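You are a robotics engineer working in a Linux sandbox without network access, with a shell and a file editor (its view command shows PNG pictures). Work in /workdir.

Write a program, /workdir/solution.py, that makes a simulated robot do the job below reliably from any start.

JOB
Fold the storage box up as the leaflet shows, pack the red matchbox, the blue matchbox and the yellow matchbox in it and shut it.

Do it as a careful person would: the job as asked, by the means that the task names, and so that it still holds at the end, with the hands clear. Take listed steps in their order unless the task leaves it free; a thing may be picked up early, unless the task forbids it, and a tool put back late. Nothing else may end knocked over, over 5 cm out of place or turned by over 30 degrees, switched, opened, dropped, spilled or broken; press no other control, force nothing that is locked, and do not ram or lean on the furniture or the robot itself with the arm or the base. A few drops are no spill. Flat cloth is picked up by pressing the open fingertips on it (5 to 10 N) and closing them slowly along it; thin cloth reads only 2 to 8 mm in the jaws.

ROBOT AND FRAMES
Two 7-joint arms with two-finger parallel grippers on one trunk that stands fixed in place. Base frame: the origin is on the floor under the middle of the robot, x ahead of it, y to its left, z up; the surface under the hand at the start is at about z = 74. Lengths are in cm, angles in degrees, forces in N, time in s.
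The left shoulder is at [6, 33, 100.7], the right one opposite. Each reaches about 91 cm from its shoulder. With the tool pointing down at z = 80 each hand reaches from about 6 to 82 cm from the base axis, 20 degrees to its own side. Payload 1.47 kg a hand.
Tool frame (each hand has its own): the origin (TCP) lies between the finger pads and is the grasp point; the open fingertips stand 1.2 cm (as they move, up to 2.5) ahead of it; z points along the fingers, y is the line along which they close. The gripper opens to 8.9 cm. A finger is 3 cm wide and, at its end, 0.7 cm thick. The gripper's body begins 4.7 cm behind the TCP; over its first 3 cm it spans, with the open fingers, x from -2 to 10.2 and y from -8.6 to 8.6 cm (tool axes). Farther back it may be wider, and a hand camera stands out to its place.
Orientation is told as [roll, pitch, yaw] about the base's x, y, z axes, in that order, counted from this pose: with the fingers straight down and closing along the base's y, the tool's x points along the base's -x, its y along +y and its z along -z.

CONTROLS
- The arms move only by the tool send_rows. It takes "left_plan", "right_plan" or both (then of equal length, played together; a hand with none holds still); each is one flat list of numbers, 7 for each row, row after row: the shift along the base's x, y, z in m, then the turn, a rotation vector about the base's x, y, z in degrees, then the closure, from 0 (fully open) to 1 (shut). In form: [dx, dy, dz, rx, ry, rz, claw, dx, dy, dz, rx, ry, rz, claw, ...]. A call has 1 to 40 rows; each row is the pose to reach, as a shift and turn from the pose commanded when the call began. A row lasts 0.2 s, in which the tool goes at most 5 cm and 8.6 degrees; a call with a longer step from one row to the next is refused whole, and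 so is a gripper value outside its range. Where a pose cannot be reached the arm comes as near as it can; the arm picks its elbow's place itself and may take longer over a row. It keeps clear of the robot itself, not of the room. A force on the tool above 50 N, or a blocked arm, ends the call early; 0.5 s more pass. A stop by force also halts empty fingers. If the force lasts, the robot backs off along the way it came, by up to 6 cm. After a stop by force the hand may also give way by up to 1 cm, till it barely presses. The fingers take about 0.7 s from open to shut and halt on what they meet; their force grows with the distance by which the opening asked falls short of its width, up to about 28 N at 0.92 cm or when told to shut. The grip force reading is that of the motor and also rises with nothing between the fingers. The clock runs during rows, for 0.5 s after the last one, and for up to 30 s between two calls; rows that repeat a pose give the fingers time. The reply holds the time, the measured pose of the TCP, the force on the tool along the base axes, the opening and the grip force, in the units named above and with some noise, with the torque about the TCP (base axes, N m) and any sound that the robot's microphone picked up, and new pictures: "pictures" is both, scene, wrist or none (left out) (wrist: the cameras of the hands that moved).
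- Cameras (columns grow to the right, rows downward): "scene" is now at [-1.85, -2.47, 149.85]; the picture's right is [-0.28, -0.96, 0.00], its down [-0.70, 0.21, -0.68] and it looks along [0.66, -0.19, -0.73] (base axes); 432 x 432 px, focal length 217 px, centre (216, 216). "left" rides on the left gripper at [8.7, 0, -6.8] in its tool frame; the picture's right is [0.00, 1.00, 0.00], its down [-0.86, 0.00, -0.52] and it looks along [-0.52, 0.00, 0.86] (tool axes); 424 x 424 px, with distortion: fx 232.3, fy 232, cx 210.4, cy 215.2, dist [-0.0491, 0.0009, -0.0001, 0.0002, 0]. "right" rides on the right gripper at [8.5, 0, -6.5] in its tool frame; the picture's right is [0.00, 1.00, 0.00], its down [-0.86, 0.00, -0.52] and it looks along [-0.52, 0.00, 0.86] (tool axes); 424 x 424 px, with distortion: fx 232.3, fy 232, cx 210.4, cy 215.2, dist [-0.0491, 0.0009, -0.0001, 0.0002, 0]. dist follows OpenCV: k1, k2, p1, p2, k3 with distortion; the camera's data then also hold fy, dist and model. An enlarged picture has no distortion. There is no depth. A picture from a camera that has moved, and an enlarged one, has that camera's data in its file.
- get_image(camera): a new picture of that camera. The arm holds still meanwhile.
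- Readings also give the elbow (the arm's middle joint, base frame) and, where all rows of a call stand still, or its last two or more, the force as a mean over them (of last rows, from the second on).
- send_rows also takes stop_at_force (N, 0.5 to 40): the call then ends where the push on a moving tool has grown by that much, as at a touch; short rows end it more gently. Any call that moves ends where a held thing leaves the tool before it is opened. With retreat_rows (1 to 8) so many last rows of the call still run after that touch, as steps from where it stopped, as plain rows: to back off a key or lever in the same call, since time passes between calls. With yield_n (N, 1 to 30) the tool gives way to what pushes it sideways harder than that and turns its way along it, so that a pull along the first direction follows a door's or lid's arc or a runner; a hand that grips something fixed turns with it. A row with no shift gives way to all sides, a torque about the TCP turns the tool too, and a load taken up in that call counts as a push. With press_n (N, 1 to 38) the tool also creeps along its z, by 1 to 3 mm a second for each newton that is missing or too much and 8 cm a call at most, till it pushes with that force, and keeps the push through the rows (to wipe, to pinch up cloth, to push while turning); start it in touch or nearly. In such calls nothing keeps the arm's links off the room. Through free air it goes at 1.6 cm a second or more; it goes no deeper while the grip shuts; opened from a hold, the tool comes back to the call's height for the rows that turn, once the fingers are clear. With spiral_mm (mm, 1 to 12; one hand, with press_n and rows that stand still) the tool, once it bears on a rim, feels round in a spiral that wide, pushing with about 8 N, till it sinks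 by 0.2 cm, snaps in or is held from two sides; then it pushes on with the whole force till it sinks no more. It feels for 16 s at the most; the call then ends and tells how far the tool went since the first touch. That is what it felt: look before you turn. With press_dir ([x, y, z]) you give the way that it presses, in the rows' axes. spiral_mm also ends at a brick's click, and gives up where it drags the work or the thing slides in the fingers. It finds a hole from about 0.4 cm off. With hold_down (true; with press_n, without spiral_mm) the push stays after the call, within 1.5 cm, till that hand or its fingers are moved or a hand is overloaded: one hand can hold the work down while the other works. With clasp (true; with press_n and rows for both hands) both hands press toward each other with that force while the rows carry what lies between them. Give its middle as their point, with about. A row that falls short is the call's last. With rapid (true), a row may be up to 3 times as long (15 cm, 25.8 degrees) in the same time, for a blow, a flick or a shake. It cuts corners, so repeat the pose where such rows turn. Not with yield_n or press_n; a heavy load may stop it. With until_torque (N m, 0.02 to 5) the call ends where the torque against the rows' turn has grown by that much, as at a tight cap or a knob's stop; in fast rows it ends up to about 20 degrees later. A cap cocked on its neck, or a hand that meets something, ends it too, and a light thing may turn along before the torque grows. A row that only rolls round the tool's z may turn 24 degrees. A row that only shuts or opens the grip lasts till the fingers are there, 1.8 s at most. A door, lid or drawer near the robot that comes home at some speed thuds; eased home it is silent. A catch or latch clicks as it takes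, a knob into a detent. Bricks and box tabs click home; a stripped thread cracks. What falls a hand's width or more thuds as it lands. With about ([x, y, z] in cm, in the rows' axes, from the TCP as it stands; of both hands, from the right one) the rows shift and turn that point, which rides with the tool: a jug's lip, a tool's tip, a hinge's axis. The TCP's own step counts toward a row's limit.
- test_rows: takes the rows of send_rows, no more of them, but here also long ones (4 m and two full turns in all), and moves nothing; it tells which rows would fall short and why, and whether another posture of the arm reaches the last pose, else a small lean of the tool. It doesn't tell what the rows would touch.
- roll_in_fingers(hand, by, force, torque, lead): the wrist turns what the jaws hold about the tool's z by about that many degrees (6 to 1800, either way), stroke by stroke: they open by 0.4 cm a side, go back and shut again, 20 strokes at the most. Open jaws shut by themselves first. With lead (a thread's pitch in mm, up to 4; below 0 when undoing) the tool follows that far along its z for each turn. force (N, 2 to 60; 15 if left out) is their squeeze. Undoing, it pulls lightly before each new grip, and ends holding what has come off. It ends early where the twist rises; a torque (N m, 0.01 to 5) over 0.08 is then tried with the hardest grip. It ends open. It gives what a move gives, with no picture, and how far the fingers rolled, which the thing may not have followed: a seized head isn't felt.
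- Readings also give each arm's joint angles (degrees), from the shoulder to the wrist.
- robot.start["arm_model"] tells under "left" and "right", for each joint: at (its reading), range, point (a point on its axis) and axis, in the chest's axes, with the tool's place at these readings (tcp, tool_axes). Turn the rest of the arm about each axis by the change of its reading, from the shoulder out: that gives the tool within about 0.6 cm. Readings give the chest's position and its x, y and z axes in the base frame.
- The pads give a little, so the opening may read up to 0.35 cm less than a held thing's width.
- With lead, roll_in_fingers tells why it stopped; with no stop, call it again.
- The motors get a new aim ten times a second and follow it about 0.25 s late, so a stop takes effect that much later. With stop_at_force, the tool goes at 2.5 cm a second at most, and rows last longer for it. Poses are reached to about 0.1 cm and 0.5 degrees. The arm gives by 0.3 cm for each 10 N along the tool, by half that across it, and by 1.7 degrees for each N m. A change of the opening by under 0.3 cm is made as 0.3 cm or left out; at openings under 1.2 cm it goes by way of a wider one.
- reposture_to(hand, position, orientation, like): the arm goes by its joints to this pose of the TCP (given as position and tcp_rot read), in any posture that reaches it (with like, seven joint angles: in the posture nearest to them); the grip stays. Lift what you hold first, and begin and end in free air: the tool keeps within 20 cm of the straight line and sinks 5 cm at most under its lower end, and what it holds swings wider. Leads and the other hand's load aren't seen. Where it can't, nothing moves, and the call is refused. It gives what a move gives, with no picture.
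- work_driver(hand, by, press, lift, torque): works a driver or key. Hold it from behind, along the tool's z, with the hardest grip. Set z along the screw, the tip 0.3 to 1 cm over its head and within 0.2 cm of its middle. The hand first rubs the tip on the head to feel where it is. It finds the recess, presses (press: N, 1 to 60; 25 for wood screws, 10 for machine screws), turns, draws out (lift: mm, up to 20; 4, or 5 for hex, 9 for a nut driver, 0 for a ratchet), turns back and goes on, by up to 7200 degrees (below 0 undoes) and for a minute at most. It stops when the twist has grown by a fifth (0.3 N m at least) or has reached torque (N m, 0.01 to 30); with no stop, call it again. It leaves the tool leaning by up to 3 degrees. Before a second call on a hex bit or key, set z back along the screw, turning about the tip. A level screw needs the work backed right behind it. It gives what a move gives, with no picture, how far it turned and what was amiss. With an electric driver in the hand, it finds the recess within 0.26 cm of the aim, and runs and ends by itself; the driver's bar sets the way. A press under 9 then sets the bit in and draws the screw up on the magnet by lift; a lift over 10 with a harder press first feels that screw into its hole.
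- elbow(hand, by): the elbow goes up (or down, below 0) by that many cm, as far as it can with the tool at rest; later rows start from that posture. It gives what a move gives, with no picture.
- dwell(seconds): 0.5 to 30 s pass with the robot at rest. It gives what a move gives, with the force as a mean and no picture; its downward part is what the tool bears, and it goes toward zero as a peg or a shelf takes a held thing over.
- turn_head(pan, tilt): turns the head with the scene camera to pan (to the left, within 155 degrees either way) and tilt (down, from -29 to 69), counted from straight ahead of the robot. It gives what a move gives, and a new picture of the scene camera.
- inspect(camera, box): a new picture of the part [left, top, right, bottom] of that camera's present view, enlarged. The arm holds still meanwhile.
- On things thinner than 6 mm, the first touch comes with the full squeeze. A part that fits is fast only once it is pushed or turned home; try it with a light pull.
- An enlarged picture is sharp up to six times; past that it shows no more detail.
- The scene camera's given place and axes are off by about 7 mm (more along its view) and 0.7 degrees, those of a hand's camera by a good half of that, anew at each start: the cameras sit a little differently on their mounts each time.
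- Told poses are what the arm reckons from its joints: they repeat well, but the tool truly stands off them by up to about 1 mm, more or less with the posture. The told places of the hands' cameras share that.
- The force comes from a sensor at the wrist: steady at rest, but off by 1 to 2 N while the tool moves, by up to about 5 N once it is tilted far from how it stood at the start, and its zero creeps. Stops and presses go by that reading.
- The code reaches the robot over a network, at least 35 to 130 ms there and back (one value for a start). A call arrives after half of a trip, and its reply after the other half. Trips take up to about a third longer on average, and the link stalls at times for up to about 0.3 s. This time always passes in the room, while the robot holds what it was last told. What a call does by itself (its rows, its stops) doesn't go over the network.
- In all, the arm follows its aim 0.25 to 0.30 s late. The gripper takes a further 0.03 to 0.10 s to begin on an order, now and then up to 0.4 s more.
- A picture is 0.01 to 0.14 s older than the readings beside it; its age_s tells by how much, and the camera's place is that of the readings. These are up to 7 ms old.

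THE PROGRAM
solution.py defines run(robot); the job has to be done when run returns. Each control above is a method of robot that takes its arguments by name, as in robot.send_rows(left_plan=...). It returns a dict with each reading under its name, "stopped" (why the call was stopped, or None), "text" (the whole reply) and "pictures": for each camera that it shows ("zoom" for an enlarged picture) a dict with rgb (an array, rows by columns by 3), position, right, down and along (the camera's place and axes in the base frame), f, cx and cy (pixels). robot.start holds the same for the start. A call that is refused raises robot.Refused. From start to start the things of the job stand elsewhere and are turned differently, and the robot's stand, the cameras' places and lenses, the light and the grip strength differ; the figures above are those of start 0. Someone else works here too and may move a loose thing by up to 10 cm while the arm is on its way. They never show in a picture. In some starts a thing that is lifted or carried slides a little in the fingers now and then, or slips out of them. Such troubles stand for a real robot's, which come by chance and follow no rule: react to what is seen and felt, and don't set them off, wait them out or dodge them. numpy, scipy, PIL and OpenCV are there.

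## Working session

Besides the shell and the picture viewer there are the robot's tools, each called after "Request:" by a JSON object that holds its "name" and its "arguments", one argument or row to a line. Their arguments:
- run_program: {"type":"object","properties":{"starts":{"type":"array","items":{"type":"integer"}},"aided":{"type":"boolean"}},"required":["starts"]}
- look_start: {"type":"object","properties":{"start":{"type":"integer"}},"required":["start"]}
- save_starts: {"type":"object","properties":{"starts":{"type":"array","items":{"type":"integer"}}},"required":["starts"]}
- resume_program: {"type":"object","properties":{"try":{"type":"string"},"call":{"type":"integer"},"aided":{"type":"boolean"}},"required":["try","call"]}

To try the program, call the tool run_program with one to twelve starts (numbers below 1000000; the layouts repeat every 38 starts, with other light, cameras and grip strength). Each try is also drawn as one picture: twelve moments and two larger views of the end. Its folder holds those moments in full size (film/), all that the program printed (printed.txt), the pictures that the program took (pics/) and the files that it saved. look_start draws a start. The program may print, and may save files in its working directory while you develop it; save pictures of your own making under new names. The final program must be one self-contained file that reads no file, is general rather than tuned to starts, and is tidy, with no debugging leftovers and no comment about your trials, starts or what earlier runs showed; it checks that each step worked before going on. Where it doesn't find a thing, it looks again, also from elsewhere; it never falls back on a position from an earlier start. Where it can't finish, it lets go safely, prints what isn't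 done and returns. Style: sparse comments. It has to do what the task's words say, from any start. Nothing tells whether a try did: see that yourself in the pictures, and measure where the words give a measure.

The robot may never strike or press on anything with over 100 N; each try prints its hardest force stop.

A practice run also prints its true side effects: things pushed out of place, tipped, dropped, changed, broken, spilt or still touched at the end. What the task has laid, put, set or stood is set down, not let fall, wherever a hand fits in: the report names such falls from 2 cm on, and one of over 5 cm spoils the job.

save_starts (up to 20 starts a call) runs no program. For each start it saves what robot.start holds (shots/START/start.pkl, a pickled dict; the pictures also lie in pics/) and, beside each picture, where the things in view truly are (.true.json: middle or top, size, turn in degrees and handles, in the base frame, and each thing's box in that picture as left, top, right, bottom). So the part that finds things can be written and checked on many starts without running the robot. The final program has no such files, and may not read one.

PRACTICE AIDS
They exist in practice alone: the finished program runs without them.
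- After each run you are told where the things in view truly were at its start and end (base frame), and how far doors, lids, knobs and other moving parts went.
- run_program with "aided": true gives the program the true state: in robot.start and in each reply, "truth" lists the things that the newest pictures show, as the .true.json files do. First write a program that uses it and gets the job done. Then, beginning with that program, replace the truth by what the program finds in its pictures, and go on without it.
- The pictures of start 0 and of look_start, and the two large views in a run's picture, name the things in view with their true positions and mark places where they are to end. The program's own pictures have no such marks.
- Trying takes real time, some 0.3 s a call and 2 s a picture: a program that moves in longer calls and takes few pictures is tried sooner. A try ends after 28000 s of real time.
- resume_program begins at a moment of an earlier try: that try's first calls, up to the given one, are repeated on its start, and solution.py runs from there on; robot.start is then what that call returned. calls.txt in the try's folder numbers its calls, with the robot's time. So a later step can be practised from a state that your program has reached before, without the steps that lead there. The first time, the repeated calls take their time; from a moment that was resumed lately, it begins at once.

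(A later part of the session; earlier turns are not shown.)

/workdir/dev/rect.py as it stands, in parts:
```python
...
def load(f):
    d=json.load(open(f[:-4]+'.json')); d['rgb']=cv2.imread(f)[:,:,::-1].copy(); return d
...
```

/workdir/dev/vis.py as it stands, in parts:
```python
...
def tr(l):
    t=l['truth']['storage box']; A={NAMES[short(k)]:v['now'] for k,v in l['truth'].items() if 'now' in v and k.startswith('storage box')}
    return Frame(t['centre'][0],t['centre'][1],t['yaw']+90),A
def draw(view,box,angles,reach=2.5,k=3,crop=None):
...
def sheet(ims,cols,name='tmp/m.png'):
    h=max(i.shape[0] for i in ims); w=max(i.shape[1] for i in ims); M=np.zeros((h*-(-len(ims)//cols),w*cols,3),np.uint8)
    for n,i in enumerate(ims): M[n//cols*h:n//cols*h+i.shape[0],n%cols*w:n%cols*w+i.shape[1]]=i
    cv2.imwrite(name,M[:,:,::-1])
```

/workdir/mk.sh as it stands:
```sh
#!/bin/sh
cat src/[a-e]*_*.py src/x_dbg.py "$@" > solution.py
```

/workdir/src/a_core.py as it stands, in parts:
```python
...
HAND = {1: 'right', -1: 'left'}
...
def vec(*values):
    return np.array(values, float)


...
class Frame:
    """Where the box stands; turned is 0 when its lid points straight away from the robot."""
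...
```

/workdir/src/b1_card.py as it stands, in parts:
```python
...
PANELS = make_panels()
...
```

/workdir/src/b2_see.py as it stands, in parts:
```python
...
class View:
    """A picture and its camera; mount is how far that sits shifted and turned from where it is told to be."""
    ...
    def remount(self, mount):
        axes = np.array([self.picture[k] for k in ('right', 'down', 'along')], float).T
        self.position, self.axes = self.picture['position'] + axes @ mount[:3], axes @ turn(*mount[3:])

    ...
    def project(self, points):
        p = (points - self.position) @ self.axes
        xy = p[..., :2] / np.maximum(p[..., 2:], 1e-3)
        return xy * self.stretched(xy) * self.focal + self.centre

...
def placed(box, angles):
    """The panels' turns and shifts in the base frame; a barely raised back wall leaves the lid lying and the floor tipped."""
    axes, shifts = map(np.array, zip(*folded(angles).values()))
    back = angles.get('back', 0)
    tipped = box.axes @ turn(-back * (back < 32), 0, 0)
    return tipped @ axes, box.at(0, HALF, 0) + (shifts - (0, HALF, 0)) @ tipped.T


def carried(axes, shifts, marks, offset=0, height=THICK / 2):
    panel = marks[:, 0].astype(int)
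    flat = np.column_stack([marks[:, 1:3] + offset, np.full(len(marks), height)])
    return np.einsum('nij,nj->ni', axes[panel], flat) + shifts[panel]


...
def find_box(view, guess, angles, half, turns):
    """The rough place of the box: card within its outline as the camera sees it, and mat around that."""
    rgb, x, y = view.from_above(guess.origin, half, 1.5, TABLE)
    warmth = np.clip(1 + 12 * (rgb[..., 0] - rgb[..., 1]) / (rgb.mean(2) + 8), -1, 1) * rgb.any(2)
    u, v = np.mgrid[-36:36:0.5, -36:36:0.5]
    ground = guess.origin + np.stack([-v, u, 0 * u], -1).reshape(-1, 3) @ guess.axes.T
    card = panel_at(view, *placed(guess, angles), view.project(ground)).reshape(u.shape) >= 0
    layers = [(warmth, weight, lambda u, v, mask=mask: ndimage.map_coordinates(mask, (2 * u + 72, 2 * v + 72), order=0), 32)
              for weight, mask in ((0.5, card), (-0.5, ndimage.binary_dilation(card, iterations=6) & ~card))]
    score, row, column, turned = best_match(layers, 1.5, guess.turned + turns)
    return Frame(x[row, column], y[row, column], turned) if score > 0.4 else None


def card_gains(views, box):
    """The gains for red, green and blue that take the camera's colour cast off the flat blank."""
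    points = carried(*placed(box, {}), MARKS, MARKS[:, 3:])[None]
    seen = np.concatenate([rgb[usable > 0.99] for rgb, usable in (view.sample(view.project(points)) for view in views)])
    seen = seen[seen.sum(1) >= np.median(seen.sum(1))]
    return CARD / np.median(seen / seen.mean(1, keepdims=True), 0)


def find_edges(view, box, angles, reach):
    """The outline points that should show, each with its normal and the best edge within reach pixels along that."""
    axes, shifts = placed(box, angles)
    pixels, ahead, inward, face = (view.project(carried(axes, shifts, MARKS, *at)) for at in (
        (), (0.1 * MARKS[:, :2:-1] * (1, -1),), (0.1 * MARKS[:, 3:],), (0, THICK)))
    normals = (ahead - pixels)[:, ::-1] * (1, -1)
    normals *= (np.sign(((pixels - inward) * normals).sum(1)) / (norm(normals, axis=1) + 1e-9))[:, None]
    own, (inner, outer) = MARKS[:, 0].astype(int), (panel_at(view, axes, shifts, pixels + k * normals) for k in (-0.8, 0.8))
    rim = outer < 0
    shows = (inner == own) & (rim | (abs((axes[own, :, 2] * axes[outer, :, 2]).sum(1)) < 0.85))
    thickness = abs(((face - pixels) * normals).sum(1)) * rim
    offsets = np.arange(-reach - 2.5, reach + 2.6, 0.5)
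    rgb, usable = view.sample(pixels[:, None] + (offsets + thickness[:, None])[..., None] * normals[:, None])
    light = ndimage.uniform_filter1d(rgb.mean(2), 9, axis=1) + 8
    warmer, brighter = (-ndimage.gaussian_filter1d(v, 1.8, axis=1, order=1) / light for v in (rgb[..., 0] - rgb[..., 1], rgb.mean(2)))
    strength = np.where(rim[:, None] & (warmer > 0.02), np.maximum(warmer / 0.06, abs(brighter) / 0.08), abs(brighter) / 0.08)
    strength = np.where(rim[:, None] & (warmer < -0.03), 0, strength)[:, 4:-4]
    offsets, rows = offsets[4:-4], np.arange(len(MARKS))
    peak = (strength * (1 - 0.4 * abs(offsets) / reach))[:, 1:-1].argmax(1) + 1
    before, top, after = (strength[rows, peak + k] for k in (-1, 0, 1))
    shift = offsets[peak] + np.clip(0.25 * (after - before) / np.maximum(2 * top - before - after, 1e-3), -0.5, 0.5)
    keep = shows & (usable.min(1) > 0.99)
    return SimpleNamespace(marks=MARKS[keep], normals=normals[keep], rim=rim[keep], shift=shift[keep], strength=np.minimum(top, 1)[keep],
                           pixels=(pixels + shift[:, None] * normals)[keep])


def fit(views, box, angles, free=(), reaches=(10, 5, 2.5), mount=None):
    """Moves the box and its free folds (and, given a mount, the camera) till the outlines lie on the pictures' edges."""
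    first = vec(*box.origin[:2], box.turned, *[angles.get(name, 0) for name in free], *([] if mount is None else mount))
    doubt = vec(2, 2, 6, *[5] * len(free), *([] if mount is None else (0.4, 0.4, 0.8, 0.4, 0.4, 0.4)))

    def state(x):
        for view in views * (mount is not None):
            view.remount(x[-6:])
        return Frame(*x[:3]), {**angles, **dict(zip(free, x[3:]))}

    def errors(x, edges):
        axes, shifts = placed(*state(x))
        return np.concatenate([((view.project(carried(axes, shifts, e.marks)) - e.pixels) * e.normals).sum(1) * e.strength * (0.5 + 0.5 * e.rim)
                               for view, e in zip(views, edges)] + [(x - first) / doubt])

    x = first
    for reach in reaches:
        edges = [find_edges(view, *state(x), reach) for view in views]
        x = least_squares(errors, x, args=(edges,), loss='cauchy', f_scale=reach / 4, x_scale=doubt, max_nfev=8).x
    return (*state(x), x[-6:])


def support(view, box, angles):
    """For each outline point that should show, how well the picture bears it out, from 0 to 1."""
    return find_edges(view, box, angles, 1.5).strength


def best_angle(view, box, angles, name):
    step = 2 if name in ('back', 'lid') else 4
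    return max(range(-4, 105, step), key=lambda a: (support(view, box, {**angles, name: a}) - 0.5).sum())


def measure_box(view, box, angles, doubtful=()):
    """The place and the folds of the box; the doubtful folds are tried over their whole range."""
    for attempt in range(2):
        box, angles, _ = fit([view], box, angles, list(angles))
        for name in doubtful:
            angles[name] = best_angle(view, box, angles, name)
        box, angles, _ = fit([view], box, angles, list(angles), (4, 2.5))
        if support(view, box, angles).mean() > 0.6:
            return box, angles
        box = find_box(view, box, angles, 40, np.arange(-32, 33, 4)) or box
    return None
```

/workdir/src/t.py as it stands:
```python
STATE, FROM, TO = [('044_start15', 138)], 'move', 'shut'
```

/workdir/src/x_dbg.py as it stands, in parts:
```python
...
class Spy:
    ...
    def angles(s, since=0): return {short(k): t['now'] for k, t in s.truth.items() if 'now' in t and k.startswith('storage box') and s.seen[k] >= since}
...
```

View /workdir/tmp/m.png

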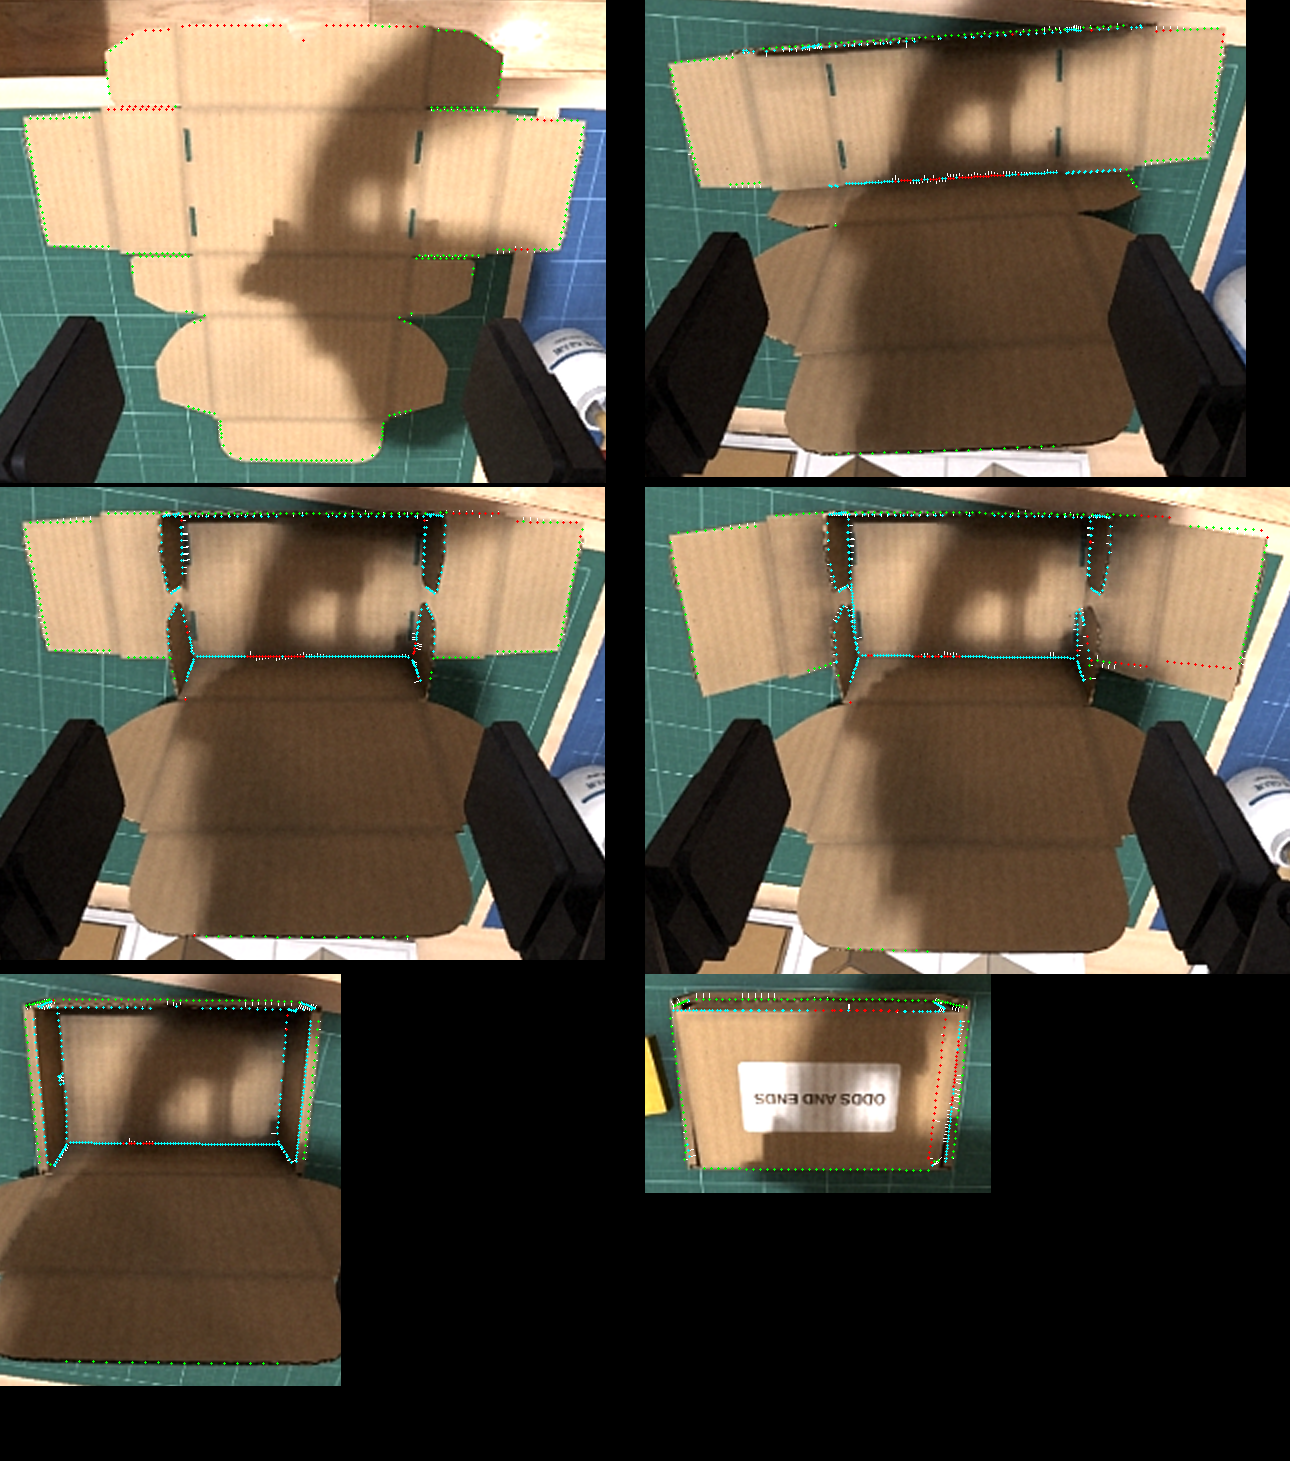

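```bash
cd /workdir; python3 - <<'E'
p='src/b2_see.py'; s=open(p).read()
a=s.index("    warmer, brighter = ("); b=s.index("    offsets, rows = offsets[4:-4]")
s=s[:a]+'''    greener, brighter = (ndimage.gaussian_filter1d(rgb @ mix, 1.8, axis=1, order=1) / light for mix in ((-0.93, 1.07, 0.07), (0.33,) * 3))
    shading = np.tanh(abs(brighter) / 0.06)
    strength = np.where(rim[:, None], np.maximum(np.tanh(greener / 0.04), 0.6 * shading * (greener > -0.012)), shading)[:, 4:-4]
'''+s[b:]
s=s.replace("(1 - 0.4 * abs(offsets) / reach)","(1 - 0.15 * abs(offsets) / reach)").replace("strength=np.minimum(top, 1)[keep]","strength=top[keep]")
s=s.replace("    peak = (strength * (1 - 0.15 * abs(offsets) / reach))[:, 1:-1].argmax(1) + 1\n","""    crest = (strength >= np.roll(strength, 1, 1)) & (strength >= np.roll(strength, -1, 1))
    peak = ((strength + crest) * (1 - 0.15 * abs(offsets) / reach))[:, 1:-1].argmax(1) + 1
""")
a=s.index("def fit("); b=s.index("def support(")
s=s[:a]+'''def fit(views, box, angles, free, reaches, mount=None):
    """Moves the box and its free folds (and, given a mount, the camera) till the outlines lie on the pictures' edges."""
    first = vec(*box.origin[:2], box.turned, *[angles.get(name, 0) for name in free], *([] if mount is None else mount))
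    doubt = vec(2, 2, 6, *[2] * len(free), *([] if mount is None else (0.4, 0.4, 0.8, 0.4, 0.4, 0.4)))

    def state(x):
        for view in views * (mount is not None):
            view.remount(x[-6:])
        return Frame(*x[:3]), {**angles, **dict(zip(free, x[3:]))}

    def errors(x):
        axes, shifts = placed(*state(x))
        return np.concatenate([((view.project(carried(axes, shifts, e.marks)) - e.pixels) * e.normals).sum(1) for view, e in zip(views, edges)])

    x = first
    for reach in reaches:
        edges = [find_edges(view, *state(x), reach) for view in views]
        trust = np.concatenate([e.strength ** 2 * np.where(e.rim, 1, 0.4 * (reach < 4)) for e in edges])
        error = errors(x)
        slope = np.column_stack([(errors(x + 0.01 * step) - error) / 0.01 for step in np.diag(doubt)])
        change = np.zeros(len(x))
        for scale in np.geomspace(reach, reach / 5, 6):
            weighted = slope.T * trust / (1 + ((error + slope @ change) / scale) ** 2) ** 2
            change = np.linalg.solve(weighted @ slope + np.eye(len(x)), (first - x) / doubt - weighted @ error)
        x = x + change * doubt
    return (*state(x), x[-6:])


'''+s[b:]
a=s.index("def measure_box(")
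s=s[:a]+'''def measure_box(view, box, angles, doubtful=()):
    """The place and the folds of the box; the doubtful folds are tried over their whole range."""
    locked = [side for side in HAND.values() if angles.get(side + ' inner') == 90]
    free = [name for name in angles if name.split()[0] not in locked or 'wing' in name]
    for _ in range(2):
        box, found, _ = fit([view], box, angles, [name for name in free if name == 'back'], (10, 6, 3))
        for name in doubtful:
            found[name] = best_angle(view, box, found, name)
        box, found, _ = fit([view], box, found, free, (3, 2.5, 2))
        if support(view, box, found).mean() > 0.5:
            return box, found
        box = find_box(view, box, angles, 40, np.arange(-32, 33, 4)) or box
    return None
'''
s=s.replace("if score > 0.4 else None","if score > 0.3 else None")
open(p,'w').write(s)
E
sed -i '/least_squares/d' src/a_core.py
./mk.sh src/y_aid.py src/t.py
cat > tmp/b.py <<'E'
import sys; sys.path.insert(0,"dev")
from vis import *
from scipy.optimize import least_squares
def mount_for(L,g):
    views=[View(l['pics'][0],gains=g) for l in L]; st=[tr(l) for l in L]; x=np.zeros(6)
    for reach in (10,5,2.5):
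        for v in views: v.remount(x)
        E=[find_edges(v,*s,reach) for v,s in zip(views,st)]
        def err(x):
            o=[]
            for v,s,e in zip(views,st,E):
                v.remount(x); o.append(((v.project(carried(*placed(*s),e.marks))-e.pixels)*e.normals).sum(1)*e.strength*e.rim)
            return np.concatenate(o+[x])
        x=least_squares(err,x,loss='cauchy',f_scale=reach/4).x
    return x
ab=lambda k:''.join(w[0] for w in k.split())
if __name__=='__main__':
  for runs in (('044_start4','052_start4'),('044_start15','056_start15')):
    L=[l for r in runs for l in pickle.load(open(f'runs/{r}/looks.pkl','rb')) if not l['tag'].startswith('spot')]
    g=card_gains([View(L[0]['pics'][0])],tr(L[0])[0])
    m=mount_for(L,g); print(runs,m,g); np.save('tmp/mount_%s.npy'%runs[0][4:],np.r_[m,g]); ims=[]
    for l in L:
        v=View(l['pics'][0],m,g); b,A=tr(l); t0=time.time()
        A0={k:a+3 for k,a in A.items() if a>20}
        for side in('left','right'):
            if A.get(side+' inner',0)>85 and A[side+' outer']>85: A0.update({side+' '+k:90 for k in('inner','outer','top','front ear','back ear')})
        r=measure_box(v,Frame(*(b.origin[:2]+(.6,-.5)),b.turned+2),A0)
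        if r is None: print(l['tag'],'none',support(v,b,A).mean()); ims.append(draw(v,b,A,k=2)); continue
        print('%-6s'%l['tag'],r[0].origin[:2]-b.origin[:2],'%.1f sup %.2f'%(r[0].turned-b.turned,support(v,*r).mean()),' '.join('%s%+.0f'%(ab(k),a-A[k]) for k,a in r[1].items() if a!=90),'| scan',
              ' '.join('%s=%d/%.0f'%(ab(k),q,A.get(k,0)) for k in PANELS if k!='floor' and 'top' not in k and abs((q:=best_angle(v,*r,k))-A.get(k,0))>8))
        ims.append(draw(v,*r,k=2))
    if runs[0]=='044_start4': sheet([ims[i] for i in (8,9,10,12,14,16)],2)
E
python3 tmp/b.py
```

```text
('044_start4', '052_start4') [ 0.13  0.82  0.11  0.68 -0.09 -0.55] [1.   1.01 0.99]
drag   [-0.24  0.  ] 0.3 sup 0.55  | scan f=88/0 rfe=104/0
front  [-0.02 -0.06] 0.5 sup 0.77 f+2 | scan lfe=12/0
back   [0.08 0.06] -0.7 sup 0.74 f+2 b+2 | scan rfe=12/0 rw=32/9
beL    [-0.    0.02] 0.3 sup 0.79 f+3 b+1 lbe+2 | scan rw=32/6 lw=84/-0
beR    [ 0.04 -0.04] 0.9 sup 0.80 f+3 b+1 lbe+2 rbe+2 | scan lfe=20/0 lw=72/-0
feL    [ 0.03 -0.04] 0.5 sup 0.80 lfe+2 f+3 b+2 lbe+2 rbe+2 | scan 
feR    [0.06 0.06] 0.1 sup 0.79 lfe+3 f+2 rfe+3 b+2 lbe+2 rbe+2 | scan 
outR   [0.02 0.11] -0.1 sup 0.81 lfe+3 f+2 rfe+3 b+2 lbe+2 ro+1 rbe+3 | scan 
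outL   [-0.02  0.01] -0.0 sup 0.81 lfe+2 f+3 lo+3 rfe+3 b+2 lbe+3 ro+2 rbe+3 | scan rw=28/-1
inL    [ 0.04 -0.05] -0.4 sup 0.86 f+2 rfe+3 b+1 ro+3 rbe+3 | scan lfe=4/89 lbe=76/89 lw=84/-0
inR    [0.01 0.03] 0.2 sup 0.87 f+2 b+1 | scan rfe=76/90 rbe=76/90 lfe=100/90 lbe=100/90
pack1  [0.02 0.12] 0.1 sup 0.85 f+2 b+1 | scan rfe=76/90 rbe=76/90 lfe=100/90 lbe=100/90
pack2  [-0.01  0.08] 0.7 sup 0.86 f+3 b+1 | scan rfe=76/90 rbe=76/90 rw=32/-0 lfe=100/90 lbe=104/90
pack3  [-0.07  0.07] 0.4 sup 0.85 f+3 b+0 | scan rfe=104/90 rbe=80/90 lfe=100/90 lbe=76/90
flapsR [-0.01  0.08] 0.7 sup 0.84 f+3 b-0 rw+2 t+3 | scan rfe=68/90 rbe=76/90 lfe=76/90 lbe=100/90
flapL  [ 0.03 -0.09] 0.4 sup 0.85 f+2 b-1 rw+3 lw+2 t+3 | scan rbe=80/90 lfe=76/90 lbe=76/90
shut   [-0.06 -0.01] 0.2 sup 0.82 f+1 b-1 rw+3 l+3 lw+3 t+3 | scan rfe=16/90 rbe=80/90 rw=64/92 ri=32/86 lfe=16/90 lbe=104/90 lw=64/95 li=44/91
('044_start15', '056_start15') [0.16 0.68 0.49 0.44 0.49 0.26] [1.03 0.98 0.98]
drag   [-0.1   0.06] -0.2 sup 0.58  | scan rfe=104/0 lw=16/0
front  [-0.12  0.02] 0.2 sup 0.72 f+4 | scan lfe=4/-6
move   [ 0.09 -0.04] -0.2 sup 0.74 f+3 | scan rfe=8/-6 lfe=4/-6
back   [ 0.13 -0.03] -0.6 sup 0.75 f+3 b+1 | scan rfe=8/-6
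beL    [0.05 0.02] -0.5 sup 0.77 f+3 b+1 lbe+3 | scan rw=-4/6 lfe=4/-6
beR    [ 0.04 -0.01] -0.7 sup 0.79 f+3 b+2 lbe+3 rbe+3 | scan rfe=4/-6 lfe=4/-6
feL    [0.1  0.06] -0.4 sup 0.82 lfe+2 f+3 b+2 lbe+3 rbe+2 | scan rfe=8/-6
feR    [ 0.11 -0.08] 0.4 sup 0.53 lfe+3 f+3 rfe+2 b+2 lbe+3 rbe+3 | scan lfe=8/85 lbe=16/85 lo=104/0
outR   [0.06 0.07] 0.1 sup 0.79 lfe+2 f+4 rfe+3 b+2 lbe+3 ro+2 rbe+3 | scan 
outL   [-0.02 -0.04] -0.3 sup 0.82 lfe+2 f+3 lo+2 rfe+3 b+3 lbe+3 ro+3 rbe+3 | scan rfe=4/88
inL    [-0.01 -0.18] 0.1 sup 0.82 f+3 rfe+3 b+1 ro+4 rbe+3 | scan rfe=100/88 lfe=16/89 lbe=76/89
inR    [ 0.05 -0.18] 0.5 sup 0.85 f+2 rfe+3 b+0 ro+3 rbe+3 ri+3 rt+3 | scan rfe=40/89 rbe=104/85 ri=12/51 lfe=76/90 lbe=76/90 lw=32/-0
pack1  [ 0.14 -0.16] 0.2 sup 0.83 f+3 rfe+3 b+0 ro+2 rbe+3 ri+3 rt+3 | scan rfe=104/88 rbe=104/86 lfe=76/90 lbe=76/90
```

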